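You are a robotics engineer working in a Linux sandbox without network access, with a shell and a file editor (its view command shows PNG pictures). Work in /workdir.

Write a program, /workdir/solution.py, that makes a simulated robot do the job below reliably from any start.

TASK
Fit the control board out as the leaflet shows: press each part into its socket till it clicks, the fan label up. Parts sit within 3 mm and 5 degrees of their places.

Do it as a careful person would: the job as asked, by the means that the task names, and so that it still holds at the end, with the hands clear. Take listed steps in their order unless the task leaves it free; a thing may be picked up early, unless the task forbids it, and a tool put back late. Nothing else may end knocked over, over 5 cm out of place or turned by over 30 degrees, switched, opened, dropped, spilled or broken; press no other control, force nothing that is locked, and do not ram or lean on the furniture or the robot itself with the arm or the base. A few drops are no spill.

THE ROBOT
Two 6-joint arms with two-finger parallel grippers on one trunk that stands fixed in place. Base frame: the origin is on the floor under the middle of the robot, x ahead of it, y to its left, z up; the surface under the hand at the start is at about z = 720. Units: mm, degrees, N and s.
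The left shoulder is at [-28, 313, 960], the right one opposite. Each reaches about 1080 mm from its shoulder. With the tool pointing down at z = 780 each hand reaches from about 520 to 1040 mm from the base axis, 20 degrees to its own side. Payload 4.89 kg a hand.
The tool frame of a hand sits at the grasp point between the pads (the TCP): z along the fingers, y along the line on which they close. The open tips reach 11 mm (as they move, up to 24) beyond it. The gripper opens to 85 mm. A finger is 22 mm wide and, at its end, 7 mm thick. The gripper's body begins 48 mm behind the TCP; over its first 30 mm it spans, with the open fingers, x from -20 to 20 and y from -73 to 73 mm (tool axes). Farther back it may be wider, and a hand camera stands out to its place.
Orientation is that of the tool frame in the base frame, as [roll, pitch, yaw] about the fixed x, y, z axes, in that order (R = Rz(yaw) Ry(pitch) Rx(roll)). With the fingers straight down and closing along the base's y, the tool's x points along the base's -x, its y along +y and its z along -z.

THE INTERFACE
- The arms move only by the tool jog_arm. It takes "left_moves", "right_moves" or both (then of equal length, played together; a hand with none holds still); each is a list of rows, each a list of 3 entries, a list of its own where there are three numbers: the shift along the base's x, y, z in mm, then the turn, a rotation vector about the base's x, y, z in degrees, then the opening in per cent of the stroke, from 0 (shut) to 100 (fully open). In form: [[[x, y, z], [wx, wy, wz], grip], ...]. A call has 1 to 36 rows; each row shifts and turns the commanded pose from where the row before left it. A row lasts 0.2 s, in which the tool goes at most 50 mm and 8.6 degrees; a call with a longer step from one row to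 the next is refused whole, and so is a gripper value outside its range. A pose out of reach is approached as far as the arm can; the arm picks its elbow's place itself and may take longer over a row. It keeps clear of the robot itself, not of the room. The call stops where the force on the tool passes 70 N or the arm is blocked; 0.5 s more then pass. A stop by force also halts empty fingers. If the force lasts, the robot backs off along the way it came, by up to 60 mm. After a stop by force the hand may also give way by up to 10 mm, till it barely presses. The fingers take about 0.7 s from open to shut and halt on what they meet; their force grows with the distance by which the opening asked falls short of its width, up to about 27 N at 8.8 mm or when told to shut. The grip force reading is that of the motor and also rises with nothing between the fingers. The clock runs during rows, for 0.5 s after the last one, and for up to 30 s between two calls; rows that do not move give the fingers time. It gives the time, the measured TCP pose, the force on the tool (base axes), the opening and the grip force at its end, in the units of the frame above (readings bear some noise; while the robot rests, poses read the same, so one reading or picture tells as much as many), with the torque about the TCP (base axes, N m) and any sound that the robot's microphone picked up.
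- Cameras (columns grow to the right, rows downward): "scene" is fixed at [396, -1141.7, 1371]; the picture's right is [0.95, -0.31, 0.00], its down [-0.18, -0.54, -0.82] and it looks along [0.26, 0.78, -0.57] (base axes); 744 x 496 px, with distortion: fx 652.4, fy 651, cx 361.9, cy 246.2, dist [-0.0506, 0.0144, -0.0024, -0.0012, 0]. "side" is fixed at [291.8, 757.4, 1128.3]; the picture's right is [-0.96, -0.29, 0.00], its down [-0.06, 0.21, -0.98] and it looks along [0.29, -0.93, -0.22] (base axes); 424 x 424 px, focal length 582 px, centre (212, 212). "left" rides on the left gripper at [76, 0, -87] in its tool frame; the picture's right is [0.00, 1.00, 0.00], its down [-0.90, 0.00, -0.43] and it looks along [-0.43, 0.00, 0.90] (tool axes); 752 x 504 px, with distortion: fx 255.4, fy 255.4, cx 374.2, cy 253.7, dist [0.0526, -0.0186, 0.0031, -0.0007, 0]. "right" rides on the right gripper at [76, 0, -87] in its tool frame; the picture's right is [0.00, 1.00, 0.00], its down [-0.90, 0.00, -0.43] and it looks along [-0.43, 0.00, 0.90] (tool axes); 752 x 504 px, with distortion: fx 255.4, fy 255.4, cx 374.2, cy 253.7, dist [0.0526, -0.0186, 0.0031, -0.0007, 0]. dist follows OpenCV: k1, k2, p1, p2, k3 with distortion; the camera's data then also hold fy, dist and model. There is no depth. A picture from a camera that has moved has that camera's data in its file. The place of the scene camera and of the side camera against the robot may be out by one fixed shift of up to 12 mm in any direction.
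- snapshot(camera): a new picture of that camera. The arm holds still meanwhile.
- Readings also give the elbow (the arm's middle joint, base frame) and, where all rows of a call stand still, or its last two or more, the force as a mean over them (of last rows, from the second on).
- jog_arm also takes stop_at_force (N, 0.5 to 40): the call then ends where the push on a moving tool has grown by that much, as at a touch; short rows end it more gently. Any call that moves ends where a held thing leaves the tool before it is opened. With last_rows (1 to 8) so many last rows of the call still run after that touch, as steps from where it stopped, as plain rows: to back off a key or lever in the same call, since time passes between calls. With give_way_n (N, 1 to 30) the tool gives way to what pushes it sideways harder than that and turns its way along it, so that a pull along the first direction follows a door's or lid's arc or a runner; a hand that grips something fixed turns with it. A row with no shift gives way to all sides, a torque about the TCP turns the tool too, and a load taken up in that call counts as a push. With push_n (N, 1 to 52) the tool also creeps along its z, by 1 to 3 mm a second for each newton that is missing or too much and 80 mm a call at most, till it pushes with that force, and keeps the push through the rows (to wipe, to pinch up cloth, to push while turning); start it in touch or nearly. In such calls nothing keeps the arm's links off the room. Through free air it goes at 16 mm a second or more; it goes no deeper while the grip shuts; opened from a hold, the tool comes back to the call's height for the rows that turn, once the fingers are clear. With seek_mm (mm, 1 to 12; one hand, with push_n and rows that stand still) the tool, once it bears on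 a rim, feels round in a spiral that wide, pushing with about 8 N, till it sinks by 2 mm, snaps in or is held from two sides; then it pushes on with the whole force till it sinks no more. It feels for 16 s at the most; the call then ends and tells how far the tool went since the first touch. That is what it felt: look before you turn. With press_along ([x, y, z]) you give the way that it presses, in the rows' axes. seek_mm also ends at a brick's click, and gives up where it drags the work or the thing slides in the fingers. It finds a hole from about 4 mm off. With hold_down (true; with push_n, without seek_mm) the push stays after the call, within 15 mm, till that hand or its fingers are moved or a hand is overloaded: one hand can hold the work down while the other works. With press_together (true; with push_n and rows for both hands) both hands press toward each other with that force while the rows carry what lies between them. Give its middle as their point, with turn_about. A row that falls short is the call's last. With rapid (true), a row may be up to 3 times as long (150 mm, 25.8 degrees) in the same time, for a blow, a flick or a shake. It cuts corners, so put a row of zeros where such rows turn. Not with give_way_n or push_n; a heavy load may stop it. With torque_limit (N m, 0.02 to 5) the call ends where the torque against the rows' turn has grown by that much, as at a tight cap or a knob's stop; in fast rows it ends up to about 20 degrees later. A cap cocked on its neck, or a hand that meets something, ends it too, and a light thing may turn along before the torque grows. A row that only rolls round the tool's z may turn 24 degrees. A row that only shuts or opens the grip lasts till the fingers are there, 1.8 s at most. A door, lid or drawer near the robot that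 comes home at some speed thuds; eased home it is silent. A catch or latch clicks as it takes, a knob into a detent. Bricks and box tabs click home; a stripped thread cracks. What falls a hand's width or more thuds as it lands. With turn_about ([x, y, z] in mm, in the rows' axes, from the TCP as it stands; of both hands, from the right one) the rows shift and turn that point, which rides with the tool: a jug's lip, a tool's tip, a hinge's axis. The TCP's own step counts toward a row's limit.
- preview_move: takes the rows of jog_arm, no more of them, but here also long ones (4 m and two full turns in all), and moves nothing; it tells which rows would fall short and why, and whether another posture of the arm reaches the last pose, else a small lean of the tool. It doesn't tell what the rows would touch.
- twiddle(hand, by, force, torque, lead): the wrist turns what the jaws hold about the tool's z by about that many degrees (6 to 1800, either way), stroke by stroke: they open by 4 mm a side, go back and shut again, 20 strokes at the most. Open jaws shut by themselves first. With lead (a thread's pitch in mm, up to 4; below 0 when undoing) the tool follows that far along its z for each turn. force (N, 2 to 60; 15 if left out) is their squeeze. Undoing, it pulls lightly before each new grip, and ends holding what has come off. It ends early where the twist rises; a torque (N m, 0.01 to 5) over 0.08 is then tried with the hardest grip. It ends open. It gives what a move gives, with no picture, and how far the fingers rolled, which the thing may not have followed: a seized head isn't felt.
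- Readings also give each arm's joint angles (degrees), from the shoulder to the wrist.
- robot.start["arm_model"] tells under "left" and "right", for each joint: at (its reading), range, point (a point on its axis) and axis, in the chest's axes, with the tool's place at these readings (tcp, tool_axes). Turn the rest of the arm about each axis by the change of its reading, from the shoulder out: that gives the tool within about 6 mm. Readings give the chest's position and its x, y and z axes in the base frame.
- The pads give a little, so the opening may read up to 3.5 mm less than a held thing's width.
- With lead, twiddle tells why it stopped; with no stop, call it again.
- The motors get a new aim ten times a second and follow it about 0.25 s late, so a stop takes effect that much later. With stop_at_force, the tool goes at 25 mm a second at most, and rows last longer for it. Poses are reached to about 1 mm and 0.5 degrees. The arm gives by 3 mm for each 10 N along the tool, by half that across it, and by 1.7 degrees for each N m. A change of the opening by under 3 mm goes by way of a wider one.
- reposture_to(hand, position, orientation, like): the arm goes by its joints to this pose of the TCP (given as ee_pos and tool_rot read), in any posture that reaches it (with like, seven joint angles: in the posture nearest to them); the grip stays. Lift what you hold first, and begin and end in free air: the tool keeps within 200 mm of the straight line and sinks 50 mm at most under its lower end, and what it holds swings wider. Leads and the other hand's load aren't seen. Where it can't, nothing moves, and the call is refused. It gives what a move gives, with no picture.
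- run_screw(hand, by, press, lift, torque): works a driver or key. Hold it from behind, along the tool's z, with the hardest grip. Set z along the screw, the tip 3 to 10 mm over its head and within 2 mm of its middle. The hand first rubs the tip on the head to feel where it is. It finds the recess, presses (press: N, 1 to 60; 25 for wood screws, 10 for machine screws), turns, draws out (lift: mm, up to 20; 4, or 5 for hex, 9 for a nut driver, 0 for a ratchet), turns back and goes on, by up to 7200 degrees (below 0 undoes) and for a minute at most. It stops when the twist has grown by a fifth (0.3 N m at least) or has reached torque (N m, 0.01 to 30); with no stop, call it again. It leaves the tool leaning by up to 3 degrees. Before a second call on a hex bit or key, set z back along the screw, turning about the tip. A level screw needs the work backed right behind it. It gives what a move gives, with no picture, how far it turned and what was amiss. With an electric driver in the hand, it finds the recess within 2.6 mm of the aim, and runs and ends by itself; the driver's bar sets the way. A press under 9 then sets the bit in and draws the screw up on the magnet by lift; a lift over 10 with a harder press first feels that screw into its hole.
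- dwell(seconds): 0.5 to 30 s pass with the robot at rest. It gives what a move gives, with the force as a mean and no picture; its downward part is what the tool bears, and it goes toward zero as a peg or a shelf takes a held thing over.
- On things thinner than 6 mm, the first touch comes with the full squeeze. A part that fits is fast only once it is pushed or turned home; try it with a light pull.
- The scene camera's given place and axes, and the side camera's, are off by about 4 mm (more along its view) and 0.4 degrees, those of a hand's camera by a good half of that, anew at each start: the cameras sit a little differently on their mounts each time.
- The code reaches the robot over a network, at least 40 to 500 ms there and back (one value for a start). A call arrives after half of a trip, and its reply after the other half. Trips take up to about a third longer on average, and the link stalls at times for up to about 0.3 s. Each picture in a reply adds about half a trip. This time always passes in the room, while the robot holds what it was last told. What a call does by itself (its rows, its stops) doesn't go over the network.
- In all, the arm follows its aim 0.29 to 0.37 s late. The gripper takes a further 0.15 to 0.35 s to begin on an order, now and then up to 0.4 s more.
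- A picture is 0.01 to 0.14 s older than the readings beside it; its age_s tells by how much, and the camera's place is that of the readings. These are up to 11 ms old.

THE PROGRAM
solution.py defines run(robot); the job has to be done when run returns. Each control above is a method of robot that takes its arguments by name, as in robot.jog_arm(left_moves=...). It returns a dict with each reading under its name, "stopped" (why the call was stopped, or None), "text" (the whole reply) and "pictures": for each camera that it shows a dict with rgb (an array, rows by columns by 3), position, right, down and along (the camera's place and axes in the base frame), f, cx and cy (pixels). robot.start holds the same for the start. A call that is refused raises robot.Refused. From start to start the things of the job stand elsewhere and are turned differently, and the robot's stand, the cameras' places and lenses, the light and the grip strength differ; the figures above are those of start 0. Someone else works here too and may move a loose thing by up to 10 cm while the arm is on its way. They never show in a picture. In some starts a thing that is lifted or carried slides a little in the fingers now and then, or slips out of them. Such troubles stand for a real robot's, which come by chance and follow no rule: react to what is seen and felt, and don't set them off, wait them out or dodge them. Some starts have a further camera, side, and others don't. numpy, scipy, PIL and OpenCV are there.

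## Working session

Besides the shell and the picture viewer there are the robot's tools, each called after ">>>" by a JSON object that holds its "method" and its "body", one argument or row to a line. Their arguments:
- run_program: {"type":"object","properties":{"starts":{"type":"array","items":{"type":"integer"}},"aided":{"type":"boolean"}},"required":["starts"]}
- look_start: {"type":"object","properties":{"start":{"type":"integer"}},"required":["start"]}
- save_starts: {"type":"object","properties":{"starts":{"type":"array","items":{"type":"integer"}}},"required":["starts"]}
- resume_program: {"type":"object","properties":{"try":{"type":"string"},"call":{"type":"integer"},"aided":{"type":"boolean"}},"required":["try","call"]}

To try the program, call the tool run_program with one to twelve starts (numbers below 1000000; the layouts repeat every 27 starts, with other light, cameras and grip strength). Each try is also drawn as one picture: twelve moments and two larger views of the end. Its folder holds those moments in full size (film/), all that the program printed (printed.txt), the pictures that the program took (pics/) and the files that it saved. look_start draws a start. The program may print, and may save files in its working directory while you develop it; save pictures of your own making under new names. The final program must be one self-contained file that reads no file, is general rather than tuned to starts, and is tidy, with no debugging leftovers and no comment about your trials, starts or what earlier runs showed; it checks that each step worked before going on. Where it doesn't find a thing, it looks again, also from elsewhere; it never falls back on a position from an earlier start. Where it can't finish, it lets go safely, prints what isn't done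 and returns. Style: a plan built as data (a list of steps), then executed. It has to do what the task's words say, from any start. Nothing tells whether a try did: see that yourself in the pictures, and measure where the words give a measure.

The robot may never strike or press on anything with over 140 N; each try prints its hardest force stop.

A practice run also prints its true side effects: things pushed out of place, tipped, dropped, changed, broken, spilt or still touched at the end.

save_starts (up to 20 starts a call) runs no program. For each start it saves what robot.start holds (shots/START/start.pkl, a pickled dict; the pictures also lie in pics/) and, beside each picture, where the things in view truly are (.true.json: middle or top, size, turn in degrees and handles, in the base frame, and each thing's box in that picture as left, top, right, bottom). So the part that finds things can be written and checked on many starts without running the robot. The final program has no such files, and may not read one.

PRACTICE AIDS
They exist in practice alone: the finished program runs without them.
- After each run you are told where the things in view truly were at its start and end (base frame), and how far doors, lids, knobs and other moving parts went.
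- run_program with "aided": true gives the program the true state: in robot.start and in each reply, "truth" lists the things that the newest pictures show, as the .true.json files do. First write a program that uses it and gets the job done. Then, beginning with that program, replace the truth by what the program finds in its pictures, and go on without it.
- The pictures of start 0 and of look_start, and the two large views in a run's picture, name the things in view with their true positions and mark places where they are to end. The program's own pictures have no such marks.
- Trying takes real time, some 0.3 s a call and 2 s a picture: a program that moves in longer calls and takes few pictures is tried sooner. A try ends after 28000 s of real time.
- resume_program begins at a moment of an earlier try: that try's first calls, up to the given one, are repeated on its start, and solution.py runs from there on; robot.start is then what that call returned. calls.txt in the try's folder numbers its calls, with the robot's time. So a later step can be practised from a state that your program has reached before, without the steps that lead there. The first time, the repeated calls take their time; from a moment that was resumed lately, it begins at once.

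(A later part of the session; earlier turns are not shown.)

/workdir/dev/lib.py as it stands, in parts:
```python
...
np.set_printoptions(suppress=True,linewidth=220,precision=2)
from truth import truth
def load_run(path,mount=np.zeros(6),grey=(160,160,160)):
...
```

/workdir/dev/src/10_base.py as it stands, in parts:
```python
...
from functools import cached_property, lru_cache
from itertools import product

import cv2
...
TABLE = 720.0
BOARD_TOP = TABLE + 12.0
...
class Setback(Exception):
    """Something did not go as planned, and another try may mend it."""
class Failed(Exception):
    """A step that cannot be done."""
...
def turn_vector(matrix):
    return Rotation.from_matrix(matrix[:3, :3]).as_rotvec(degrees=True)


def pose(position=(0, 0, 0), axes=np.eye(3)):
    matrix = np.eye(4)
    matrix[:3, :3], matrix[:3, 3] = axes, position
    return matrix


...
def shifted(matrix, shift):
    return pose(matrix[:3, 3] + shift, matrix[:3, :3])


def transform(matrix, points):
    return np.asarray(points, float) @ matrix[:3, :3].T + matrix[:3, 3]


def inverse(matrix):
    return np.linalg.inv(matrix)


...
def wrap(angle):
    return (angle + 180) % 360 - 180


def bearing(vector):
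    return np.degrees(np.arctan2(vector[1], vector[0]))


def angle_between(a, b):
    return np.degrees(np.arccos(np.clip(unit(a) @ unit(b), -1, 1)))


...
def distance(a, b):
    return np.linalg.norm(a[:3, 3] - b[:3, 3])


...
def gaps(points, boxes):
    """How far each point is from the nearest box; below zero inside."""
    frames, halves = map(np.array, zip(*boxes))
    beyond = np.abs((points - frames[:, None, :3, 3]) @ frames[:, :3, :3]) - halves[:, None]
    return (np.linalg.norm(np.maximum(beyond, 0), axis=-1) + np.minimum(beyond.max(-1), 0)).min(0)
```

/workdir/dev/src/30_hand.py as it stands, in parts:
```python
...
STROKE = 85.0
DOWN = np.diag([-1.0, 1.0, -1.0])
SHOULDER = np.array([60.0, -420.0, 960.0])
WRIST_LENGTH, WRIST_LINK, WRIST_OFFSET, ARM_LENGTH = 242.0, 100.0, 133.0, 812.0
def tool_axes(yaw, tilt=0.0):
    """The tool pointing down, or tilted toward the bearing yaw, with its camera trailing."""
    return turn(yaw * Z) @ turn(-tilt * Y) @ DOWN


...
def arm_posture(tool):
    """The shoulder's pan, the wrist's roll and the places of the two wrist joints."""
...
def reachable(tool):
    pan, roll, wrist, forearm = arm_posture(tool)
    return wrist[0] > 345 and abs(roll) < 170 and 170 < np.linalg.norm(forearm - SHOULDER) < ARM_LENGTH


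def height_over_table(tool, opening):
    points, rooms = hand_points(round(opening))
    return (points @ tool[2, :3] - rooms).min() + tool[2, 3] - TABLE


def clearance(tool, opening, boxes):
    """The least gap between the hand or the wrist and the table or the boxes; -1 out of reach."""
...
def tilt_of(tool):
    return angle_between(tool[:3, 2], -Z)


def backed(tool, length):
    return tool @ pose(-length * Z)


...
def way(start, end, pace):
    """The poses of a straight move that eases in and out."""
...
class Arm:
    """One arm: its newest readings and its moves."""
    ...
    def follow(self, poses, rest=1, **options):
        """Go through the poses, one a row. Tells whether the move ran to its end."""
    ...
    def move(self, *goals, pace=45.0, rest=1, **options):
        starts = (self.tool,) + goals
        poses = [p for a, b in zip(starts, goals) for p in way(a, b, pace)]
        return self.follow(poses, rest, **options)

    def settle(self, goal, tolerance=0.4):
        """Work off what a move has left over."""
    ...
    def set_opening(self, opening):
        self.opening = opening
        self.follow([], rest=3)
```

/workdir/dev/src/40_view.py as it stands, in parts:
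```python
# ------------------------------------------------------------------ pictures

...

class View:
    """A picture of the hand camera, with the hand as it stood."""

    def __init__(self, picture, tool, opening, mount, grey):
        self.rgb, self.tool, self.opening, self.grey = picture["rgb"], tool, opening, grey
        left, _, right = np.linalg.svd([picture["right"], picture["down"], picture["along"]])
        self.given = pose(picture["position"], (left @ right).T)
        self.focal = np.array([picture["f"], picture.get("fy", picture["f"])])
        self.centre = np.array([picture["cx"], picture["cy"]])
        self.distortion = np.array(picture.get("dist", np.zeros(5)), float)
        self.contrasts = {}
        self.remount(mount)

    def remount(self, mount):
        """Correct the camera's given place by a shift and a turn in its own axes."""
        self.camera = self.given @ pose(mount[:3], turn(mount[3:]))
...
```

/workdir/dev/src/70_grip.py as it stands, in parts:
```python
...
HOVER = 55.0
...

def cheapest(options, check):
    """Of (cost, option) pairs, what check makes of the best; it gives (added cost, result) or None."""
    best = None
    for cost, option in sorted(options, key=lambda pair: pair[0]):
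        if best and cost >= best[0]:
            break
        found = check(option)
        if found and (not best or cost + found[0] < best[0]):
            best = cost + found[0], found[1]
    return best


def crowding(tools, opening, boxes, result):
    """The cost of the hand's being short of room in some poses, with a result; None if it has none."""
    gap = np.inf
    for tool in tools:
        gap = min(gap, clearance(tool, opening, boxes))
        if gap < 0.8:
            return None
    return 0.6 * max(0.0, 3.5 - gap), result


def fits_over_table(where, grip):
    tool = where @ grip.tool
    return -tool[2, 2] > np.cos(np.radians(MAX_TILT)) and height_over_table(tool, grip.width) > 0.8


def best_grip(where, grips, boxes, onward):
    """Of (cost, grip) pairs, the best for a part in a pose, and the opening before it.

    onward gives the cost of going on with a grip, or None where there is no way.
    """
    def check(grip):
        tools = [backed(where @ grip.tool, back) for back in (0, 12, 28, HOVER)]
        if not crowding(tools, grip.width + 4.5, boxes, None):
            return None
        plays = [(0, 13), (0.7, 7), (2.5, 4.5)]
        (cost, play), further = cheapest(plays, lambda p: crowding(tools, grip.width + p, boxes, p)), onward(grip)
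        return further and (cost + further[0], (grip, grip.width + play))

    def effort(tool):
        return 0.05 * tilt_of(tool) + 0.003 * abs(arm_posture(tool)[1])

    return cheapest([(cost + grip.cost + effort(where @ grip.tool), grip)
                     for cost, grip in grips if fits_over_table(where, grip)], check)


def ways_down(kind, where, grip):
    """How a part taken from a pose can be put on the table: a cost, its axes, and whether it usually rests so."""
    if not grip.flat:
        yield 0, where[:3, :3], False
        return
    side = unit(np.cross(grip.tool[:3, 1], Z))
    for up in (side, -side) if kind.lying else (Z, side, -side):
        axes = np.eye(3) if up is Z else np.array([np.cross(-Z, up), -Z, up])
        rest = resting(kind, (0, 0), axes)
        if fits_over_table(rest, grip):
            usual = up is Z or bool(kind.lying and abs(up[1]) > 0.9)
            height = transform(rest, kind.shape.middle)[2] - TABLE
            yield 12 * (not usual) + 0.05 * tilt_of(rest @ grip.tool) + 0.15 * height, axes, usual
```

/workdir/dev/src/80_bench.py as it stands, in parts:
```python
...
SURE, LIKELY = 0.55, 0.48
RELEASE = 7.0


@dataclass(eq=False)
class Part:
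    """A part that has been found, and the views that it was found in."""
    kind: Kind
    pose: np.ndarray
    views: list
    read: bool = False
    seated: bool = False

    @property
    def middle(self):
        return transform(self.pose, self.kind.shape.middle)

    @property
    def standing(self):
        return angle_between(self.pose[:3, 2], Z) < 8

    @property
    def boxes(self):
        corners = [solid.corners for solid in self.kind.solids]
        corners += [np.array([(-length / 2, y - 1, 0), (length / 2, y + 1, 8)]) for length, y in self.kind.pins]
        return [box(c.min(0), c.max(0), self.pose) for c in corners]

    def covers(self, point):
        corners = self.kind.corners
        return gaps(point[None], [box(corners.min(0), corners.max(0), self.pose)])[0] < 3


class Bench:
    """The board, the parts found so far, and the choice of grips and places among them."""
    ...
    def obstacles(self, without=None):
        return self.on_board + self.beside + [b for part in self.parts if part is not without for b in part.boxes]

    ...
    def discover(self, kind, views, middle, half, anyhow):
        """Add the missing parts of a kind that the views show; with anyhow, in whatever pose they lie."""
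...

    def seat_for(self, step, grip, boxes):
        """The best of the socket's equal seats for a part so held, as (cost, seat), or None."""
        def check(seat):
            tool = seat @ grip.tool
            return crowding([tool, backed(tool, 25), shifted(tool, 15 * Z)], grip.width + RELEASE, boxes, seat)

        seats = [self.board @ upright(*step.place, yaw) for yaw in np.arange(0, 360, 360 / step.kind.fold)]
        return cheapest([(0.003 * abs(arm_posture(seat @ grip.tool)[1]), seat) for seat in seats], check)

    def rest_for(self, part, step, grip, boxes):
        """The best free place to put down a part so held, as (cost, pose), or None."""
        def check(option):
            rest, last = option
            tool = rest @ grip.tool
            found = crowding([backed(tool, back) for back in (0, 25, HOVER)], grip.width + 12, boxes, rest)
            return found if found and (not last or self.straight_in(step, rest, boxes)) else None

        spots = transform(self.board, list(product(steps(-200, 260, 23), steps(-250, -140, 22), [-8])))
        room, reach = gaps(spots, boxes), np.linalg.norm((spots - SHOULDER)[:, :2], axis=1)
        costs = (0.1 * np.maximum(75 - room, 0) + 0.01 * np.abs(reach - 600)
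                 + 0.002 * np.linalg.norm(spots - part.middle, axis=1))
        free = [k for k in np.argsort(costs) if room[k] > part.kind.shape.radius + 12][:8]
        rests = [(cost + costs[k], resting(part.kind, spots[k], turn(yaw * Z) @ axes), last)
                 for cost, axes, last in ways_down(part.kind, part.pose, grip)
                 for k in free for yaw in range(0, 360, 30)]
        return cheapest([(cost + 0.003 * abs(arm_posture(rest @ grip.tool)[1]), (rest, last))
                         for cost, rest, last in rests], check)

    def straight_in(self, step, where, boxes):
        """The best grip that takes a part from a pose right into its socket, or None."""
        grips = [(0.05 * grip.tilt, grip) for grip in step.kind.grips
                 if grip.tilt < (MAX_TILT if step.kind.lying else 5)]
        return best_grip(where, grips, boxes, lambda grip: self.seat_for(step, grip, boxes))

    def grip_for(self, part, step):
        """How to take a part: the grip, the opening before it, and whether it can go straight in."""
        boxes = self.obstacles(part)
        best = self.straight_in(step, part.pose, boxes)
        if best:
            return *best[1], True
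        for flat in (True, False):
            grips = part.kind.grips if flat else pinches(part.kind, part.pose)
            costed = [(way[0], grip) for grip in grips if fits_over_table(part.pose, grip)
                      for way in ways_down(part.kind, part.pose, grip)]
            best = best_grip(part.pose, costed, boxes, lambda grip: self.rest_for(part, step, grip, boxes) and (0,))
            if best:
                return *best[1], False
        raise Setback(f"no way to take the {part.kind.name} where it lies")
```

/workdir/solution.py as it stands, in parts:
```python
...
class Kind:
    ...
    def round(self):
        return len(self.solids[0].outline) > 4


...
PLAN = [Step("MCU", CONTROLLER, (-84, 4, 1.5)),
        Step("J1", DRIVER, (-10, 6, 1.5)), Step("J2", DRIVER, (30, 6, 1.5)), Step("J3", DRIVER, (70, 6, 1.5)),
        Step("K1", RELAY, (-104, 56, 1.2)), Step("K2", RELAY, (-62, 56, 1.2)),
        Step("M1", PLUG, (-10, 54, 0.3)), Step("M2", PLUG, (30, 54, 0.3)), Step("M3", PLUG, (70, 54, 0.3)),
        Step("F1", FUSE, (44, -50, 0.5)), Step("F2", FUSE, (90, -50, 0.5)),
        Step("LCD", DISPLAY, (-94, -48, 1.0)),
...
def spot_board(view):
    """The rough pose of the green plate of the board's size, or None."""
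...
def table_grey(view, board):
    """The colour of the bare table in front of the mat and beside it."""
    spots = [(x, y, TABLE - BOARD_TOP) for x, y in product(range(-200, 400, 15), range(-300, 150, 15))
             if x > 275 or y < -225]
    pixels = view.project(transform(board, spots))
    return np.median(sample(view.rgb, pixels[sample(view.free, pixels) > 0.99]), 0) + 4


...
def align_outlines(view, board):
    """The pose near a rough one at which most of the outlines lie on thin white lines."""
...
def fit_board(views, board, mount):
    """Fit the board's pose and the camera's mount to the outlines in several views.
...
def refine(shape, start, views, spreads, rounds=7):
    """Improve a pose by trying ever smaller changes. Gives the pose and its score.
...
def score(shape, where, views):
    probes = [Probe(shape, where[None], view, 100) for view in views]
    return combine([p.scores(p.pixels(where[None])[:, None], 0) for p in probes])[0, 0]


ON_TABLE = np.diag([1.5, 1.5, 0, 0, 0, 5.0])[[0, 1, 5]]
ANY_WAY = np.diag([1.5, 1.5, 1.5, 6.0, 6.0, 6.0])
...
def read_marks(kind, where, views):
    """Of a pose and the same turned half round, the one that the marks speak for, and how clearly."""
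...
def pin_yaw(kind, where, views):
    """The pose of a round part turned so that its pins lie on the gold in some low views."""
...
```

```bash
cd /workdir/dev; python3 - <<'EOF'
s=open('src/10_base.py').read()
s=s.replace("from itertools import product\n","from heapq import heapify, heappop, heappush\nfrom itertools import product\n")
open('src/10_base.py','w').write(s)

s=open('src/30_hand.py').read()
s=s.replace("""    return wrist[0] > 345 and abs(roll) < 170 and 170 < np.linalg.norm(forearm - SHOULDER) < ARM_LENGTH""",
"""    return (wrist[0] > 290 and np.hypot(*(wrist - SHOULDER)[:2]) > 290 and abs(roll) < 170
            and 170 < np.linalg.norm(forearm - SHOULDER) < ARM_LENGTH)""")
open('src/30_hand.py','w').write(s)

s=open('src/40_view.py').read()
s=s.replace('''class View:
    """A picture of the hand camera, with the hand as it stood."""

    def __init__(self, picture, tool, opening, mount, grey):
        self.rgb, self.tool, self.opening, self.grey = picture["rgb"], tool, opening, grey
        left, _, right = np.linalg.svd([picture["right"], picture["down"], picture["along"]])
        self.given = pose(picture["position"], (left @ right).T)
''','''def camera_pose(picture):
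    left, _, right = np.linalg.svd([picture["right"], picture["down"], picture["along"]])
    return pose(picture["position"], (left @ right).T)


class View:
    """A picture of the hand camera, with the hand as it stood."""

    def __init__(self, picture, tool, opening, mount, grey):
        self.rgb, self.tool, self.opening, self.grey = picture["rgb"], tool, opening, grey
        self.given = camera_pose(picture)
''')
open('src/40_view.py','w').write(s)

s=open('src/70_grip.py').read()
i=s.index("def cheapest"); j=s.index("def crowding")
s=s[:i]+'''def cheapest(options, *checks):
    """The cheapest of some (cost, option) pairs to pass all checks, or None.

    A check gives an added cost and what becomes of the option, or None.
    """
    queue = [(cost, k, 0, option) for k, (cost, option) in enumerate(options)]
    heapify(queue)
    while queue:
        cost, k, passed, option = heappop(queue)
        if passed == len(checks):
            return cost, option
        if found := checks[passed](option):
            heappush(queue, (cost + found[0], k, passed + 1, found[1]))
    return None


'''+s[j:]
i=s.index("def best_grip"); j=s.index("def ways_down")
s=s[:i]+'''def best_grip(where, grips, boxes, onward):
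    """Of (cost, grip) pairs, the best for a part in a pose, and the opening before it.

    onward tells whether there is a way to go on with a grip.
    """
    def room(grip):
        tools = [backed(where @ grip.tool, back) for back in (0, 12, 28, HOVER)]
        openings = [(cost, grip.width + play) for cost, play in ((0, 13), (0.7, 7), (2.5, 4.5))]
        return (crowding(tools, grip.width + 4.5, boxes, None)
                and cheapest(openings, lambda opening: crowding(tools, opening, boxes, (grip, opening))))

    def effort(tool):
        return 0.05 * tilt_of(tool) + 0.003 * abs(arm_posture(tool)[1])

    options = [(cost + grip.cost + effort(where @ grip.tool), grip)
               for cost, grip in grips if fits_over_table(where, grip)]
    return cheapest(options, room, lambda taken: (cost := onward(taken[0])) and (cost[0], taken))


'''+s[j:]
s=s.replace("    onward tells whether there is a way to go on with a grip.\n","    onward gives the cost and the way of going on with a grip, or None.\n")
s=s.replace("lambda taken: (cost := onward(taken[0])) and (cost[0], taken))","lambda taken: (further := onward(taken[0])) and (further[0], taken))")
open('src/70_grip.py','w').write(s)

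s=open('src/80_bench.py').read()
s=s.replace('''        def check(option):
            rest, last = option
            tool = rest @ grip.tool
            found = crowding([backed(tool, back) for back in (0, 25, HOVER)], grip.width + 12, boxes, rest)
            return found if found and (not last or self.straight_in(step, rest, boxes)) else None
''','''        def room(option):
            tools = [backed(option[0] @ grip.tool, back) for back in (0, 25, HOVER)]
            return crowding(tools, grip.width + 13, boxes, option)

        def onward(option):
            rest, last = option
            return (0, rest) if not last or self.straight_in(step, rest, boxes) else None
''').replace("for cost, rest, last in rests], check)","for cost, rest, last in rests], room, onward)")
s=s.replace('''    def seat_for(self''','''    def route(self, start, goal, opening, held):
        """Poses to go by from one to another, clear of everything, with what is held."""
        load = transform(held.hold, held.kind.corners) if held else np.zeros((1, 3))
        boxes = self.obstacles(held)

        def lifted(tool):
            lowest = min(height_over_table(tool, opening), transform(tool, load)[:, 2].min() - TABLE)
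            return shifted(tool, max(0, TRAVEL_HEIGHT - lowest) * Z)

        def gap(tool):
            return min(clearance(tool, opening, boxes), gaps(transform(tool, load), boxes).min())

        def check(by):
            least = min(gap(tool) for a, b in zip(by, by[1:]) for tool in way(a, b, 20))
            return 100 * max(0, wanted - least), by

        if distance(start, goal) < 12 and np.linalg.norm(turn_vector(goal @ inverse(start))) < 12:
            return [goal]
        first, last = lifted(start), lifted(goal)
        wanted = min(10, gap(first), gap(last))
        detours = [np.array(shift) for shift in ((0, 0, 0), (0, 0, 50), (-70, 0, 20), (-150, 0, 50))]
        routes = [[first, shifted(first, out), shifted(last, back), last] for out, back in product(detours, repeat=2)]
        return cheapest([(sum(map(distance, by, by[1:])), by) for by in routes], check)[1] + [goal]

    def viewpoint(self, point, yaw, tilt):
        """The free pose, nearest to a yaw and a tilt, from which to look at a point."""
        boxes = self.obstacles()
        options = [(abs(wrap(y - yaw)) + 2 * abs(t - tilt) + back - 110, backed(pose(point, tool_axes(y, t)), back))
                   for y, t, back in product(range(-180, 180, 20), range(-20, 41, 10), (110, 160, 220))]
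        found = cheapest(options, lambda tool: clearance(tool, STROKE, boxes) > 12 and (0, tool))
        return found and found[1]

    def low_viewpoints(self, part):
        """Two free poses, well apart, from which the camera sees under a standing part."""
        boxes, foot = self.obstacles(part), part.pose[:3, 3]

        def check(yaw):
            tool = pose(foot + 48 * Z, tool_axes(yaw, 45))
            sight = np.linspace(foot + 3 * Z, transform(tool, CAMERA_PLACE), 30)
            return clearance(tool, STROKE, boxes) > 6 and gaps(sight, boxes).min() > 3 and (0, tool)

        free = [(yaw, found[1]) for yaw in range(-135, 136, 15) if (found := check(yaw))]
        pairs = [(abs(b - a - 60) + 0.1 * abs(a + b), [one, other])
                 for (a, one), (b, other) in product(free, repeat=2) if 30 <= b - a <= 150]
        return cheapest(pairs)[1] if pairs else []

    def seat_for(self''')
s=s.replace("RELEASE = 7.0\n","RELEASE = 7.0\nTRAVEL_HEIGHT = 64.0\n")
s=s.replace("    seated: bool = False\n","    seated: bool = False\n    hold: np.ndarray = None\n")
s=s.replace("    def grip_for(self, part, step):\n        \"\"\"How to take a part: the grip, the opening before it, and whether it can go straight in.\"\"\"\n        boxes = self.obstacles(part)\n        best = self.straight_in(step, part.pose, boxes)\n",
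"    def grip_for(self, part, step, direct=True):\n        \"\"\"How to take a part: the grip, the opening before it, and whether it can go straight in.\"\"\"\n        boxes = self.obstacles(part)\n        best = direct and self.straight_in(step, part.pose, boxes)\n")
open('src/80_bench.py','w').write(s)
s=open('src/30_hand.py').read()
s=s.replace("SHOULDER = np","CAMERA_PLACE = (76, 0, -87)\nSHOULDER = np")
open('src/30_hand.py','w').write(s)
EOF
cat > src/90_job.py <<'EOF'
# ------------------------------------------------------------------ doing the job

TRIES = 8
PUSH = 20
OVERVIEWS = [pose((600, -430, 1080), tool_axes(0, 12)), pose((520, -620, 1080), tool_axes(10, 15)),
             pose((650, -250, 1080), tool_axes(-10, 15))]
BOARD_VIEWS = [(0, 35, 113, 0), (-40, 0, 98, 80), (40, 0, 98, -80)]
BENCH_VIEWS = [(230, -170), (0, -170), (-230, -170), (-230, 70), (0, 70), (230, 70)]
KINDS = sorted({step.kind for step in PLAN}, key=lambda kind: -kind.shape.radius)


class Job:
    """The right arm at work on the bench."""

    def __init__(self, robot):
        self.robot, self.arm = robot, Arm(robot, "right")
        self.tool_from_camera, self.mount, self.grey = None, np.zeros(6), np.full(3, 160)
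        self.bench, self.held = None, None

    # -------------------------------------------------------------- moving and looking

    def look(self):
        picture = self.robot.snapshot(camera="right")["pictures"]["right"]
        if self.tool_from_camera is None:
            self.tool_from_camera = inverse(camera_pose(picture)) @ self.arm.tool
        return View(picture, camera_pose(picture) @ self.tool_from_camera, self.arm.width, self.mount, self.grey)

    def travel(self, goal):
        opening = self.arm.width if self.held else max(self.arm.width, self.arm.opening)
        by = self.bench.route(self.arm.tool, goal, min(opening, STROKE), self.held)
        arrived = self.arm.move(*by, pace=32 if self.held else 45, rest=2)
        self.check_held()
        if not arrived or distance(self.arm.tool, goal) > 8:
            raise Setback("the hand did not get where it should: " + str(self.arm.reading["stopped"]))

    def look_from(self, tool):
        self.arm.opening = STROKE
        self.travel(tool)
        return self.look()

    def look_round(self, point):
        tools = [self.bench.viewpoint(point, yaw, tilt) for yaw, tilt in ((-90, 10), (0, -10), (90, 10))]
        return [self.look_from(tool) for tool in tools if tool is not None]

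    def look_over_bench(self):
        views = []
        for x, y in BENCH_VIEWS:
            tools = [self.bench.board @ pose((x, y - tilt, 168), tool_axes(90, tilt)) for tilt in range(0, 41, 5)]
            tools += [shifted(tool, 90 * X) for tool in tools]
            views += [self.look_from(tool) for tool in list(filter(reachable, tools))[:1]]
        return views

    # -------------------------------------------------------------- finding things

    def park_left_arm(self):
        left = Arm(self.robot, "left")
        goal = pose((450, 250, 1080), left.tool[:3, :3])
        left.follow([shifted(left.tool, share * (goal - left.tool)[:3, 3]) for share in np.linspace(0, 1, 15)[1:]])

    def survey(self):
        """Find the board, set the camera right by it, and find the parts."""
        for tool in OVERVIEWS:
            self.arm.move(tool, rest=4)
            view = self.look()
            if (board := spot_board(view)) is None:
                continue
            self.bench, self.grey = Bench(board), table_grey(view, board)
            views = [self.look_from(board @ pose((x, y, z), tool_axes(90 + yaw))) for x, y, z, yaw in BOARD_VIEWS]
            views += self.look_over_bench()
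            board, self.mount, shares = fit_board(views, align_outlines(views[0], board), self.mount)
            note("board", board[:2, 3], bearing(board[:, 0]), self.mount, np.array(shares))
            if sum(share > 0.3 for share in shares) >= 3:
                self.bench = Bench(board)
                for kind in KINDS:
                    self.bench.discover(kind, views, board[:3, 3], (420, 470), False)
                return
        raise Failed("the board was not found")

    def search(self, kind, near=None):
        """Look for missing parts of a kind: first round a point, then all over the bench."""
        missing = self.bench.missing(kind)
        for point in [None] if near is None else [near, None]:
            views = self.look_over_bench() if point is None else self.look_round(point)
            middle, half = (self.bench.board[:3, 3], (420, 470)) if point is None else (point, (150, 150))
            for anyhow in (False, True):
                self.bench.discover(kind, views, middle, half, anyhow)
                if self.bench.missing(kind) < missing:
                    return
        raise Setback(f"no loose {kind.name} was found")

    def lose(self, part, near, why):
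        """Give up what was known of a part, and look for it."""
        note("lost:", why)
        self.bench.parts.remove(part)
        self.held = None
        self.search(part.kind, near)
        raise Setback(why)

    def confirm(self, part):
        """From just over a part, see that it is still there, and exactly how it lies."""
        view, shape = self.look(), part.kind.shape
        where, value = refine(shape, part.pose, [view], ON_TABLE)
        note("confirm", round(value, 2), round(distance(where, part.pose), 1))
        if value < LIKELY or distance(where, part.pose) > 5:
            self.lose(part, part.middle, f"the {part.kind.name} is not where it was")
        part.views = [view] + part.views[:3]
        if not part.standing:
            leaning, value = refine(shape, where, part.views, ANY_WAY)
            note("lean", round(value, 3), round(score(shape, where, part.views), 3), angle_between(leaning[:3, 1], where[:3, 1]))
            if value > score(shape, where, part.views) + 0.03:
                where = leaning
        part.pose = where

    def read(self, part):
        """Find out which way round a standing part is. Tells whether that is clear."""
        if not part.standing or part.read:
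            return True
        if part.kind.round and part.kind.pins:
            views = [self.look_from(tool) for tool in self.bench.low_viewpoints(part)]
            if views:
                part.pose, part.read = pin_yaw(part.kind, part.pose, views), True
            return part.read
        part.pose, lead = read_marks(part.kind, part.pose, part.views)
        if lead < 0.25:
            note("marks", lead)
            part.views = self.look_round(part.middle) + part.views
            part.pose, lead = read_marks(part.kind, part.pose, part.views)
        note("marks", lead)
        part.read = lead > 0.1
        return part.read

    # -------------------------------------------------------------- handling a part

    def take(self, part, step):
        """Pick a part up. Gives the grip, and whether the part can go straight into its socket."""
        grip, self.arm.opening, _ = self.bench.grip_for(part, step)
        self.travel(backed(part.pose @ grip.tool, HOVER))
        self.confirm(part)
        grip, opening, direct = self.bench.grip_for(part, step, self.read(part))
        goal, self.arm.opening = part.pose @ grip.tool, opening
        note("take", part.kind.name, part.middle, "w", grip.width, opening, "tilt", tilt_of(goal), direct, grip.flat)
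        self.travel(backed(goal, HOVER))
        if not (self.arm.move(backed(goal, 4), stop_at_force=6) and self.arm.move(goal, stop_at_force=6)):
            self.withdraw()
            self.lose(part, part.middle, f"something is in the way at the {part.kind.name}")
        self.arm.settle(goal)
        self.arm.set_opening(0)
        off = (inverse(self.arm.tool) @ goal)[:3, 3] * (1, 0, 1)
        note("closed", self.arm.width, off)
        if not (-4.5 < self.arm.width - grip.width < 2 if grip.flat else self.arm.width > 5):
            self.arm.set_opening(opening)
            self.withdraw()
            self.lose(part, part.middle, f"the fingers did not close well on the {part.kind.name}")
        part.hold, self.held, self.held_width = pose(off) @ inverse(grip.tool), part, self.arm.width
        self.arm.move(shifted(self.arm.tool, 12 * Z), pace=6, rest=0)
        self.check_held()
        return grip, direct

    def check_held(self):
        if self.held and self.arm.width < 0.5 * self.held_width:
            under = np.r_[self.arm.tool[:2, 3], BOARD_TOP]
            self.lose(self.held, under, f"the {self.held.kind.name} slipped out of the fingers")

    def withdraw(self):
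        self.arm.move(backed(self.arm.tool, HOVER), pace=15, rest=2)

    def release(self, play):
        self.held.pose, self.held = self.arm.tool @ self.held.hold, None
        self.arm.set_opening(self.held_width + 2 + play)
        self.withdraw()

    def put_down(self, step, grip):
        """Put the held part on a free place, to take it anew."""
        part = self.held
        found = self.bench.rest_for(part, step, grip, self.bench.obstacles(part))
        rest = found[1] if found else part.pose
        goal = rest @ grip.tool
        note("put down", rest[:3, 3], tilt_of(goal))
        self.travel(shifted(goal, 15 * Z))
        self.arm.move(goal, stop_at_force=3, pace=3)
        self.check_held()
        self.release(13)
        part.pose, part.views, part.read = rest, [], False

    def check_hold(self):
        """See whether the held part has slid between the pads, and how it sits now."""
        part, view = self.held, self.look()
        x, y, z = view.tool[:3, :3].T
        spreads = np.array([[*2 * x, 0, 0, 0], [*2 * z, 0, 0, 0], [0, 0, 0, *6 * y]])
        before = view.tool @ part.hold
        where, value = refine(part.kind.shape, before, [view], spreads)
        change = inverse(view.tool) @ where
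        note("hold", round(score(part.kind.shape, before, [view]), 3), round(value, 3), transform(change, part.kind.shape.middle) - transform(part.hold, part.kind.shape.middle), turn_vector(change @ inverse(part.hold)))
        if value > score(part.kind.shape, before, [view]) + 0.08:
            part.hold = inverse(view.tool) @ where

    def insert(self, step, grip):
        """Bring the held part over its socket and press it in. Tells whether it clicked."""
        part = self.held
        seat = self.bench.seat_for(step, grip, self.bench.obstacles(part))[1]
        above = shifted(seat, (step.entry + 2.5 - step.place[2]) * Z)
        self.travel(shifted(above, 12 * Z) @ inverse(part.hold))
        for _ in range(2):
            self.check_hold()
            goal = above @ inverse(part.hold)
            self.arm.move(shifted(goal, 6 * Z), stop_at_force=4, rest=0)
            if self.arm.move(goal, stop_at_force=4, pace=3, rest=0):
                self.arm.settle(goal, 0.3)
            self.check_held()
            self.arm.follow([], rest=3, push_n=PUSH, seek_mm=3, press_along=[0, 0, -1])
            note("pressed", (inverse(seat) @ self.arm.tool @ part.hold)[:3, 3], "snap" in self.arm.reading["text"])
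            if "snap" in self.arm.reading["text"]:
                self.release(RELEASE)
                part.pose, part.seated = seat, True
                return True
            self.check_held()
            self.arm.move(shifted(goal, 12 * Z), pace=5, rest=2)
            self.check_held()
        return False

    def fit(self, step):
        """One try at a step. Tells whether it is done."""
        def loose():
            return [part for part in self.bench.parts if part.kind is step.kind and not part.seated]

        if not loose():
            self.search(step.kind)
        part = max(loose(), key=lambda part: gaps(part.middle[None], self.bench.obstacles(part))[0])
        grip, direct = self.take(part, step)
        if direct and self.insert(step, grip):
            return True
        self.put_down(step, grip)
        return False

    def do(self, step):
        why = "it did not click"
        for _ in range(TRIES):
            try:
                if self.fit(step):
                    return
            except Setback as setback:
                why = str(setback)
                note("setback", why)
                if self.held:
                    raise Failed(why)
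        raise Failed(why)


def run(robot):
    job = Job(robot)
    job.park_left_arm()
    job.survey()
    for step in PLAN:
        note("==", step.socket)
        try:
            job.do(step)
        except Failed as failure:
            print(f"Not done: the {step.kind.name} is not on {step.socket}: {failure}.")
            if job.held:
                return
    job.travel(OVERVIEWS[0])


EOF
cat > harness.py <<'EOF'


# ---- development harness
import pickle as _pickle, time as _time
LOG = []; CALLS = []; SPY = None
np.set_printoptions(suppress=True, linewidth=220, precision=2)
def note(*a):
    CALLS.append('    # ' + ' '.join(f'{x:.2f}' if isinstance(x, (float, np.floating)) else str(x) for x in a))
class _Spy:
    def __init__(s, robot): s._r = robot; s.start = robot.start; s.Refused = robot.Refused; s.n = 0; s.last = robot.start
    def __getattr__(s, name):
        def call(**k):
            r = getattr(s._r, name)(**k); s.n += 1
            if name == 'snapshot':
                held = JOB.held if JOB else None
                LOG.append(dict(n=s.n, pic={a: b for a, b in r['pictures'][k['camera']].items() if a != 'rgb'}, cam=k['camera'], truth=r.get('truth'),
                                held=held and (held.kind.name, held.hold.copy()),
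                                parts=JOB and JOB.bench and [(p.kind.name, p.pose.copy(), p.seated) for p in JOB.bench.parts],
                                read={a: b for a, b in s.last.items() if a not in ('pictures', 'truth', 'arm_model')}))
                CALLS.append(f"{s.n} picture {len(LOG) - 1}")
            elif name != 'preview_move':
                s.last = r
                extra = [l[:200] for l in r['text'].split('\n') if not l.startswith(('left_', 'right_', 'time_s', 'chest', 'right joints', 'left joints', 'stops so far', 'truth', 'stopped'))]
                opts = {a: b for a, b in k.items() if not a.endswith('moves')}
                CALLS.append(f"{s.n} t={r['time_s']} {r['right_ee_pos']} {r['right_tool_rot']} F{r['right_contact_force']} w{r['right_grip_width']} {opts or ''} {r['stopped'] or ''} {' | '.join(extra)}")
            return r
        return call
JOB = None
_init = Job.__init__
def _spy_init(self, robot):
    global JOB
    _init(self, robot); JOB = self
Job.__init__ = _spy_init
_run = run
def run(robot):
    global SPY
    SPY = _Spy(robot); t0 = _time.time()
    try:
        _run(SPY)
    finally:
        _pickle.dump(LOG, open('log.pkl', 'wb'))
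        if JOB and JOB.bench:
            _pickle.dump((JOB.bench.board, JOB.mount, JOB.grey, JOB.tool_from_camera), open('cal.pkl', 'wb'))
        open('trace.txt', 'w').write('\n'.join(CALLS) + '\n')
        print('real', round(_time.time() - t0), 'cpu', round(_time.process_time()), '|', '; '.join(c[6:] for c in CALLS if c.startswith(('    # setback', '    # lost')))[:600])
EOF
cat > build.sh <<'EOF'
#!/bin/sh
cd /workdir/dev && cat src/*.py "$@" harness.py > ../solution.py && python3 -c "import ast;ast.parse(open('/workdir/solution.py').read())"
EOF
chmod +x build.sh; ./build.sh; sed -i 's/^from truth import truth/from truth import truth\ndef note(*a): pass/' lib.py; timeout 300 python3 e6.py 3 14 7
```

```text
[('controller', 3982), ('motor driver', 2864), ('relay', 8588), ('terminal plug', 8414), ('fuse', 17512), ('display', 4832), ('radio', 2124), ('buzzer', 16704), ('knob', 15168), ('fan', 9472)] 4.421074867248535Traceback (most recent call last):
  File "/workdir/dev/e6.py", line 13, in <module>
    try: g,o,d=B.grip_for(p,st)
               ~~~~~~~~~~^^^^^^
  File "<string>", line 1212, in grip_for
  File "<string>", line 1027, in best_grip
  File "<string>", line 991, in cheapest
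  File "<string>", line 1027, in <lambda>
  File "<string>", line 1212, in <lambda>
  File "<string>", line 1193, in rest_for
  File "<string>", line 991, in cheapest
TypeError: 'numpy.ndarray' object is not callable
```

```bash
cd /workdir/dev; python3 - <<'EOF'
s=open('src/80_bench.py').read()
s=s.replace("room, reach = gaps(spots, boxes)","space, reach = gaps(spots, boxes)").replace("np.maximum(75 - room, 0)","np.maximum(75 - space, 0)").replace("if room[k] >","if space[k] >")
open('src/80_bench.py','w').write(s)
EOF
./build.sh; timeout 300 python3 e6.py 3 14 7 6
```

```text
[('controller', 3982), ('motor driver', 2864), ('relay', 8588), ('terminal plug', 8414), ('fuse', 17512), ('display', 4832), ('radio', 2124), ('buzzer', 16704), ('knob', 15168), ('fan', 9472)] 4.690528154373169
3 9 F1>t1+13c3.9 F1:w28+13t38 F2>t8+13c3.4 F2:w28+13t38
14 7 K1>t15+13c1.7 F1>t0+13c2.6 F1:w28+13t38 F2>t8+13c3.7 F2:w28+13t38 LCD>t15+13c3.1
7 9 F1:w28+13t38 F2>t8+13c4.4 F2:w28+13t38
6 8 K2>t15+13c1.7 F1:w28+13t38 F2>t0+13c2.6 F2:w28+13t38
```

>>> {"method": "run_program", "body": {
  "starts": [0],
  "aided": true
}}

```text
start 0: the program ran to its end; ended at 1065 s after 501 calls; force stops 0; side effects: none; picture: runs/014_start0/film.png
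truly, at the start (base frame, mm): controller module middle [632.0, -455.0, 729.0], turned 55.0 degrees; motor driver middle [636.0, -92.0, 731.0], turned 78.0 degrees; motor driver middle [881.0, -109.0, 731.0], turned 84.0 degrees; motor driver middle [887.0, -367.0, 731.0], turned -78.0 degrees; relay middle [565.0, -273.0, 732.0], turned 118.0 degrees; relay middle [662.0, -313.0, 732.0], turned -38.0 degrees; terminal plug middle [731.0, -618.0, 731.0], turned 147.0 degrees; terminal plug middle [641.0, -381.0, 731.0], turned -29.0 degrees; terminal plug middle [687.0, -575.0, 731.0], turned -123.0 degrees; fuse middle [558.0, -429.0, 724.0], turned -42.0 degrees; fuse middle [546.0, -184.0, 724.0], turned 78.0 degrees; display module middle [669.0, -179.0, 729.0], turned -174.0 degrees; radio module middle [734.0, -178.0, 729.0], turned 164.0 degrees; buzzer middle [844.0, -739.0, 730.0], turned 137.0 degrees; push-on knob middle [807.0, -206.0, 728.0], turned 45.0 degrees; cooling fan middle [808.0, -590.0, 727.0], turned -141.0 degrees
truly, at the end (base frame, mm): controller module middle [622.0, -634.0, 729.0], turned -110.0 degrees; motor driver middle [789.0, -426.0, 745.0], turned -90.0 degrees; motor driver middle [789.0, -386.0, 745.0], turned -90.0 degrees; motor driver middle [789.0, -466.0, 745.0], turned -90.0 degrees; relay middle [839.0, -292.0, 746.0], turned -90.0 degrees; relay middle [839.0, -334.0, 746.0], turned -90.0 degrees; terminal plug middle [837.0, -425.0, 744.0], turned 90.0 degrees; terminal plug middle [837.0, -386.0, 744.0], turned -90.0 degrees; terminal plug middle [837.0, -466.0, 744.0], turned 90.0 degrees; fuse middle [733.0, -440.0, 747.0], turned 90.0 degrees; fuse middle [733.0, -486.0, 747.0], turned 90.0 degrees; display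 module middle [735.0, -302.0, 743.0], turned -90.0 degrees; radio module middle [733.0, -393.0, 742.0], turned -90.0 degrees; buzzer middle [791.0, -500.0, 744.0], turned 88.0 degrees; push-on knob middle [733.0, -352.0, 748.0], turned 49.0 degrees; cooling fan middle [789.0, -426.0, 769.0], turned -90.0 degrees
Not done: the controller is not on MCU: the controller slipped out of the fingers.
real 579 cpu 61 | lost: the controller slipped out of the fingers; setback the controller slipped out of the fingers; lost: the controller is not where it was; setback the controller is not where it was; lost: the controller slipped out of the fingers; setback the controller slipped out of the fingers; lost: the controller slipped out of the fingers; setback the controller slipped out of the fingers; lost: the motor driver slipped out of the fingers; setback the motor driver slipped out of the fingers
```

```bash
cd /workdir/runs/014_start0; awk '/== J1/{exit} {print}' trace.txt | cut -c1-260 | grep -v picture | head -130
```

```text
1 t=3.8 [458.9, -558.5, 982.4] [-180.0, 0.0, -179.9] F[0.7, 0.3, -0.5] w85.2   
2 t=6.8 [597.9, -429.9, 1081.9] [180.0, 11.9, 179.8] F[0.1, 0.5, -0.2] w85.2   
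4 t=11.7 [819.2, -394.7, 842.5] [-179.9, 0.3, -179.9] F[-0.5, 0.1, 0.0] w85.2   
6 t=16.8 [784.5, -354.1, 831.3] [-179.9, -0.3, -99.9] F[-0.3, -0.5, -0.4] w85.2   
8 t=24.2 [780.1, -432.6, 827.8] [179.8, 0.0, 99.9] F[-0.3, -0.1, -0.1] w85.2   
10 t=29.4 [611.1, -624.2, 899.6] [180.0, 0.1, -179.9] F[-0.1, 0.1, 0.1] w85.2   
12 t=33.4 [614.4, -393.8, 901.2] [180.0, 0.1, -179.9] F[-0.2, -0.6, -1.7] w85.2   
14 t=37.3 [612.6, -163.9, 899.0] [180.0, 0.1, -179.9] F[-0.2, 0.0, 0.7] w85.2   
16 t=41.3 [851.2, -163.8, 902.0] [-179.9, -0.2, 179.6] F[-0.5, 0.1, -0.4] w85.2   
18 t=45.2 [849.1, -395.4, 898.7] [179.9, -0.1, -179.8] F[0.4, 0.9, -0.4] w85.2   
20 t=49.1 [853.6, -622.1, 900.7] [179.9, -0.1, -179.8] F[0.0, -0.3, -0.5] w85.2   
    # board [ 782.54 -396.2 ] -89.95 [-1.77  1.62 -1.8   0.08 -0.04  0.15] [0.55 0.58 0.55 0.08 0.36 0.16 0.57 0.53 0.38]
    # == MCU
22 t=62.9 [631.9, -456.6, 811.6] [179.9, 0.2, -125.5] F[0.8, 0.0, -0.9] w32.9   
    # confirm 0.73 0.30
    # marks inf
    # take controller [ 631.79 -455.52  733.6 ] w 20.00 33.00 tilt 0.00 True True
24 t=64.7 [631.7, -454.4, 810.1] [-179.9, -0.2, -125.0] F[-0.3, -0.1, 0.5] w32.9   
25 t=67.8 [630.7, -456.1, 760.9] [179.9, 0.3, -125.0] F[-0.2, -1.2, -0.7] w32.9 {'stop_at_force': 6}  
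26 t=69.0 [631.3, -455.4, 755.8] [-179.9, -0.2, -125.5] F[-0.5, -0.4, 0.8] w32.9 {'stop_at_force': 6}  
27 t=70.0 [632.2, -455.8, 755.6] [179.9, 0.2, -125.0] F[0.5, -1.0, -0.1] w32.9   
28 t=71.0 [632.0, -456.7, 755.9] [-179.9, -0.2, -125.0] F[0.7, -0.8, 0.5] w32.9   
29 t=72.1 [631.6, -455.1, 755.8] [-179.9, -0.2, -125.0] F[-0.2, -0.3, -0.2] w32.9   
30 t=73.0 [632.4, -455.6, 755.7] [179.9, 0.3, -125.5] F[0.3, -0.7, -0.3] w32.9   
31 t=74.0 [631.4, -455.4, 756.9] [-179.9, -0.2, -125.0] F[0.5, 0.1, 0.5] w32.9   
32 t=75.0 [632.7, -454.7, 755.9] [179.9, 0.3, -125.0] F[-0.2, -0.4, 0.3] w32.9   
33 t=76.9 [632.7, -454.7, 755.9] [179.9, 0.3, -125.0] F[-0.6, 0.3, 0.1] w20.0   
    # closed 20.00 [ 1.19  0.   -0.12]
34 t=78.5 [631.2, -455.2, 767.6] [-180.0, 0.3, -125.0] F[0.0, 0.3, -0.8] w20.0   
35 t=86.0 [787.5, -315.5, 791.3] [-180.0, 0.0, 90.0] F[-0.1, 1.1, 0.1] w0.0  stopped in row 32 (right hand): the held thing left the tool; the commanded pose is now the measured one 
    # lost: the controller slipped out of the fingers
36 t=89.1 [791.6, -295.8, 839.9] [179.8, 9.8, 80.3] F[-0.1, 0.0, 0.0] w85.2   
38 t=94.8 [805.5, -317.2, 839.7] [-179.7, -10.0, 179.7] F[0.4, 1.0, -1.0] w85.2   
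40 t=100.0 [785.3, -334.1, 841.3] [180.0, 10.2, -100.1] F[1.0, 0.0, 0.4] w85.2   
42 t=105.8 [611.2, -626.9, 899.4] [179.9, 0.2, -179.9] F[-0.4, 0.3, -1.0] w85.2   
44 t=109.7 [615.2, -395.9, 899.9] [-179.9, -0.2, -179.9] F[-0.5, 0.1, -1.0] w85.2   
46 t=113.7 [611.9, -169.5, 901.1] [180.0, -0.1, -180.0] F[-0.2, 0.0, -0.7] w85.2   
48 t=117.6 [850.9, -163.9, 898.0] [180.0, -0.1, -180.0] F[0.0, -0.5, 0.0] w85.2   
50 t=121.6 [852.7, -394.6, 903.2] [180.0, 0.4, 180.0] F[-0.1, 0.0, -1.2] w85.2   
52 t=125.6 [853.9, -628.0, 898.4] [-179.9, -0.4, -179.9] F[-0.6, -0.6, 0.7] w85.2   
    # setback the controller slipped out of the fingers
54 t=138.3 [859.1, -202.9, 812.7] [179.7, 0.2, -169.9] F[1.4, 0.5, 1.0] w39.1   
    # confirm 0.55 0.80
    # lean 0.57 0.55 1.07
    # take controller [ 861.02 -203.19  732.67] w 26.36 39.36 tilt 0.00 False False
56 t=141.6 [861.9, -202.9, 814.1] [-179.9, -0.1, -169.9] F[0.4, 0.4, -0.3] w39.1   
57 t=144.6 [861.3, -201.3, 764.7] [-179.9, -0.1, -169.9] F[0.2, 0.4, -0.4] w39.1 {'stop_at_force': 6}  
58 t=145.9 [859.8, -203.0, 759.8] [-179.9, -0.1, -169.9] F[0.6, -0.6, -0.2] w39.1 {'stop_at_force': 6}  
59 t=147.0 [861.9, -203.5, 758.7] [179.7, 0.2, -170.4] F[0.2, -0.7, 0.2] w39.1   
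60 t=148.0 [859.9, -203.1, 758.6] [-179.9, -0.1, -169.9] F[0.6, 0.2, 0.1] w39.1   
61 t=149.0 [861.2, -203.1, 759.2] [-179.9, -0.1, -169.9] F[0.4, 0.4, 0.2] w39.1   
62 t=150.8 [861.2, -203.0, 759.0] [-179.9, -0.1, -169.9] F[1.0, -0.6, -0.3] w26.0   
    # closed 26.00 [ 0.21  0.   -0.13]
63 t=152.5 [860.8, -203.3, 770.6] [-179.9, -0.1, -169.9] F[-0.2, -0.2, -0.8] w26.0   
    # put down [ 621.63 -633.05  739.92] 0.00
64 t=159.4 [623.3, -631.4, 767.0] [-179.9, 0.4, 159.9] F[-0.6, -0.9, 0.1] w26.0   
65 t=161.8 [620.1, -633.6, 754.0] [179.7, -0.1, 159.9] F[0.4, 0.1, 0.1] w26.0 {'stop_at_force': 3}  
66 t=163.7 [620.1, -633.6, 754.0] [179.7, -0.1, 159.9] F[-0.7, 0.7, 0.8] w40.9   
67 t=166.1 [619.3, -635.3, 808.8] [179.7, -0.1, 159.9] F[-0.6, 0.4, 0.5] w40.9   
68 t=170.0 [572.8, -612.9, 787.9] [-176.3, 43.0, 161.7] F[-0.1, 0.4, 0.4] w38.8   
    # confirm 0.54 6.20
    # lost: the controller is not where it was
70 t=175.5 [625.5, -613.3, 832.8] [179.9, 10.0, 79.8] F[0.3, 0.7, -0.8] w85.0   
72 t=181.2 [638.8, -634.2, 835.4] [180.0, -10.1, -179.9] F[0.2, -0.1, 0.3] w85.0   
74 t=186.4 [617.4, -651.1, 834.5] [180.0, 10.0, -99.9] F[0.2, 0.0, -0.4] w85.0   
    # setback the controller is not where it was
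76 t=199.1 [620.1, -633.7, 798.1] [-180.0, 0.2, 70.0] F[-0.1, -0.8, 0.5] w65.4   
    # confirm 0.58 0.50
    # lean 0.64 0.63 1.72
    # take controller [ 618.95 -637.58  723.9 ] w 51.82 64.82 tilt 0.00 False False
78 t=202.6 [618.4, -642.5, 797.0] [179.9, -0.2, 79.8] F[0.8, 0.2, 0.1] w65.4   
79 t=205.8 [617.7, -640.8, 748.1] [179.9, -0.2, 79.8] F[-1.1, -0.2, 0.4] w65.4 {'stop_at_force': 6}  
80 t=207.1 [616.6, -641.7, 743.1] [180.0, 0.3, 80.3] F[0.3, 0.5, -0.9] w65.4 {'stop_at_force': 6}  
81 t=208.1 [619.0, -641.7, 743.1] [179.9, -0.2, 79.8] F[0.7, -0.4, 0.2] w65.4   
82 t=209.1 [617.3, -641.6, 741.8] [-179.6, 0.3, 80.3] F[0.9, -0.4, 0.0] w65.4   
83 t=210.1 [618.6, -641.2, 742.9] [179.8, -0.2, 79.8] F[-0.1, -0.7, 0.6] w65.4   
84 t=211.1 [618.6, -641.2, 743.0] [179.9, 0.3, 80.3] F[-0.2, -0.4, 1.0] w65.4   
85 t=212.2 [618.5, -642.1, 742.9] [-179.7, -0.3, 79.8] F[0.0, 0.9, -0.6] w65.4   
86 t=213.2 [617.1, -641.3, 743.2] [179.8, -0.2, 79.8] F[0.2, 0.0, 0.1] w65.4   
87 t=215.2 [617.3, -641.6, 743.4] [179.8, 0.0, 79.9] F[0.4, -0.6, -0.4] w51.6   
    # closed 51.60 [0.24 0.   0.52]
88 t=216.8 [617.2, -642.0, 754.5] [179.8, 0.0, 79.9] F[0.2, 0.0, -0.8] w51.6   
    # put down [ 620.47 -633.29  739.24] 0.00
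89 t=222.3 [622.0, -634.0, 759.4] [-180.0, 0.1, 140.1] F[0.0, -0.8, -0.9] w51.6   
90 t=224.9 [624.6, -637.0, 745.6] [-180.0, 0.1, 140.1] F[0.2, -0.4, 0.3] w51.6 {'stop_at_force': 3}  
91 t=226.7 [624.6, -637.0, 745.6] [-180.0, 0.1, 140.1] F[-0.1, -1.1, 0.2] w66.3   
92 t=229.2 [625.6, -637.8, 800.4] [-180.0, 0.1, 140.1] F[0.1, -0.4, -0.9] w66.3   
93 t=234.5 [658.9, -594.3, 784.6] [-178.6, -45.4, -135.8] F[-0.5, -1.0, -0.4] w39.4   
    # confirm 0.61 2.00
    # lean 0.59 0.61 0.23
    # take controller [ 620.91 -631.39  725.64] w 26.00 39.00 tilt 45.40 False True
95 t=236.5 [657.9, -590.5, 784.5] [-178.7, -45.4, -134.8] F[-0.2, 0.4, 0.0] w39.4   
96 t=239.6 [632.5, -619.7, 746.8] [-178.7, -45.4, -134.8] F[-0.7, 0.6, 0.2] w39.4 {'stop_at_force': 6}  
97 t=240.8 [631.3, -620.5, 747.0] [-178.6, -45.4, -134.9] F[0.9, -0.2, 1.2] w39.4 {'stop_at_force': 6}  
98 t=242.6 [631.3, -620.5, 747.0] [-178.7, -45.4, -134.9] F[-0.7, 0.0, 0.3] w26.0   
    # closed 26.00 [-0.63  0.    0.69]
99 t=244.3 [630.9, -619.2, 758.9] [-178.7, -45.4, -134.8] F[-1.1, 0.1, -1.6] w26.0   
    # put down [ 608.96 -626.54  745.  ] 45.00
100 t=250.9 [603.2, -624.4, 776.7] [179.8, 44.9, 149.9] F[-0.4, -1.1, -0.3] w26.0   
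101 t=253.9 [603.0, -623.7, 761.0] [179.8, 45.2, 149.9] F[0.1, -0.6, 0.0] w26.0 {'stop_at_force': 3} stopped in row 9 (right hand): the force on the tool changed by as much as was asked; the commanded pose now lies on the row's line, as far along as the tool g
102 t=255.7 [603.0, -623.7, 761.0] [179.8, 45.2, 149.9] F[0.4, -0.4, 0.6] w40.8   
103 t=258.1 [570.7, -605.0, 800.1] [179.8, 45.2, 149.9] F[-0.7, -0.5, -0.2] w40.8   
104 t=263.4 [672.7, -663.6, 794.4] [-179.9, -44.7, 149.9] F[0.3, -0.1, -0.7] w32.8   
    # confirm 0.52 1.90
    # lean 0.58 0.52 1.58
    # take controller [ 620.45 -634.52  744.93] w 20.00 33.00 tilt 48.81 False True
106 t=265.5 [677.3, -667.4, 790.3] [179.7, -49.2, 150.2] F[0.5, 0.4, 0.3] w32.8   
107 t=268.7 [643.2, -648.2, 754.6] [179.6, -48.8, 150.3] F[0.4, -0.3, 1.0] w32.8 {'stop_at_force': 6}  
108 t=269.8 [640.8, -646.4, 754.5] [179.6, -48.8, 150.3] F[0.4, -0.8, 0.8] w32.8 {'stop_at_force': 6}  
109 t=271.7 [640.7, -646.5, 754.7] [179.6, -48.8, 149.8] F[-0.6, -0.6, 0.3] w19.8   
    # closed 19.80 [-0.85  0.    0.83]
110 t=273.3 [639.0, -645.8, 765.8] [179.6, -48.8, 149.8] F[0.2, 0.0, 0.3] w19.8   
    # put down [ 620.96 -633.47  720.  ] 45.00
111 t=278.3 [614.4, -629.6, 822.3] [-179.4, 38.1, 150.4] F[-0.3, -0.4, -0.7] w0.0  stopped in row 21 (right hand): the held thing left the tool; the commanded pose is now the measured one 
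    # lost: the controller slipped out of the fingers
112 t=284.1 [617.5, -611.9, 839.8] [179.8, 10.2, 80.0] F[0.3, 0.7, -0.5] w85.2   
114 t=289.9 [632.8, -628.6, 840.5] [179.9, -10.1, -179.9] F[0.2, 0.3, 0.7] w85.2   
116 t=295.1 [610.9, -647.8, 840.1] [-180.0, 9.9, -100.1] F[-0.5, 0.2, 1.7] w85.2   
    # setback the controller slipped out of the fingers
118 t=304.4 [522.4, -690.4, 797.6] [-179.9, 0.1, 139.7] F[0.3, -0.9, -0.5] w65.1   
    # confirm 0.57 2.50
    # lean 0.57 0.54 7.48
    # take controller [ 517.57 -686.22  723.1 ] w 52.05 65.05 tilt 0.00 False False
120 t=307.8 [515.7, -683.4, 799.1] [-179.9, 0.1, 150.0] F[-0.3, 0.4, -0.6] w65.1   
121 t=310.9 [515.6, -684.3, 747.7] [-179.9, 0.1, 150.0] F[-0.1, 0.1, 0.6] w65.1 {'stop_at_force': 6}  
122 t=312.0 [513.5, -683.5, 743.4] [179.7, -0.5, 150.0] F[-0.2, 0.2, -0.1] w65.1 {'stop_at_force': 6}  
123 t=313.1 [513.3, -683.6, 742.3] [-179.9, 0.1, 150.0] F[0.2, 0.7, -0.4] w65.1   
124 t=314.1 [514.2, -683.9, 743.3] [-179.9, 0.1, 150.0] F[-0.7, -0.3, 0.1] w65.1   
125 t=316.6 [514.2, -683.8, 743.4] [-179.9, 0.1, 150.0] F[0.5, 0.3, -0.3] w51.5   
    # closed 51.50 [-0.13 -0.    0.29]
```

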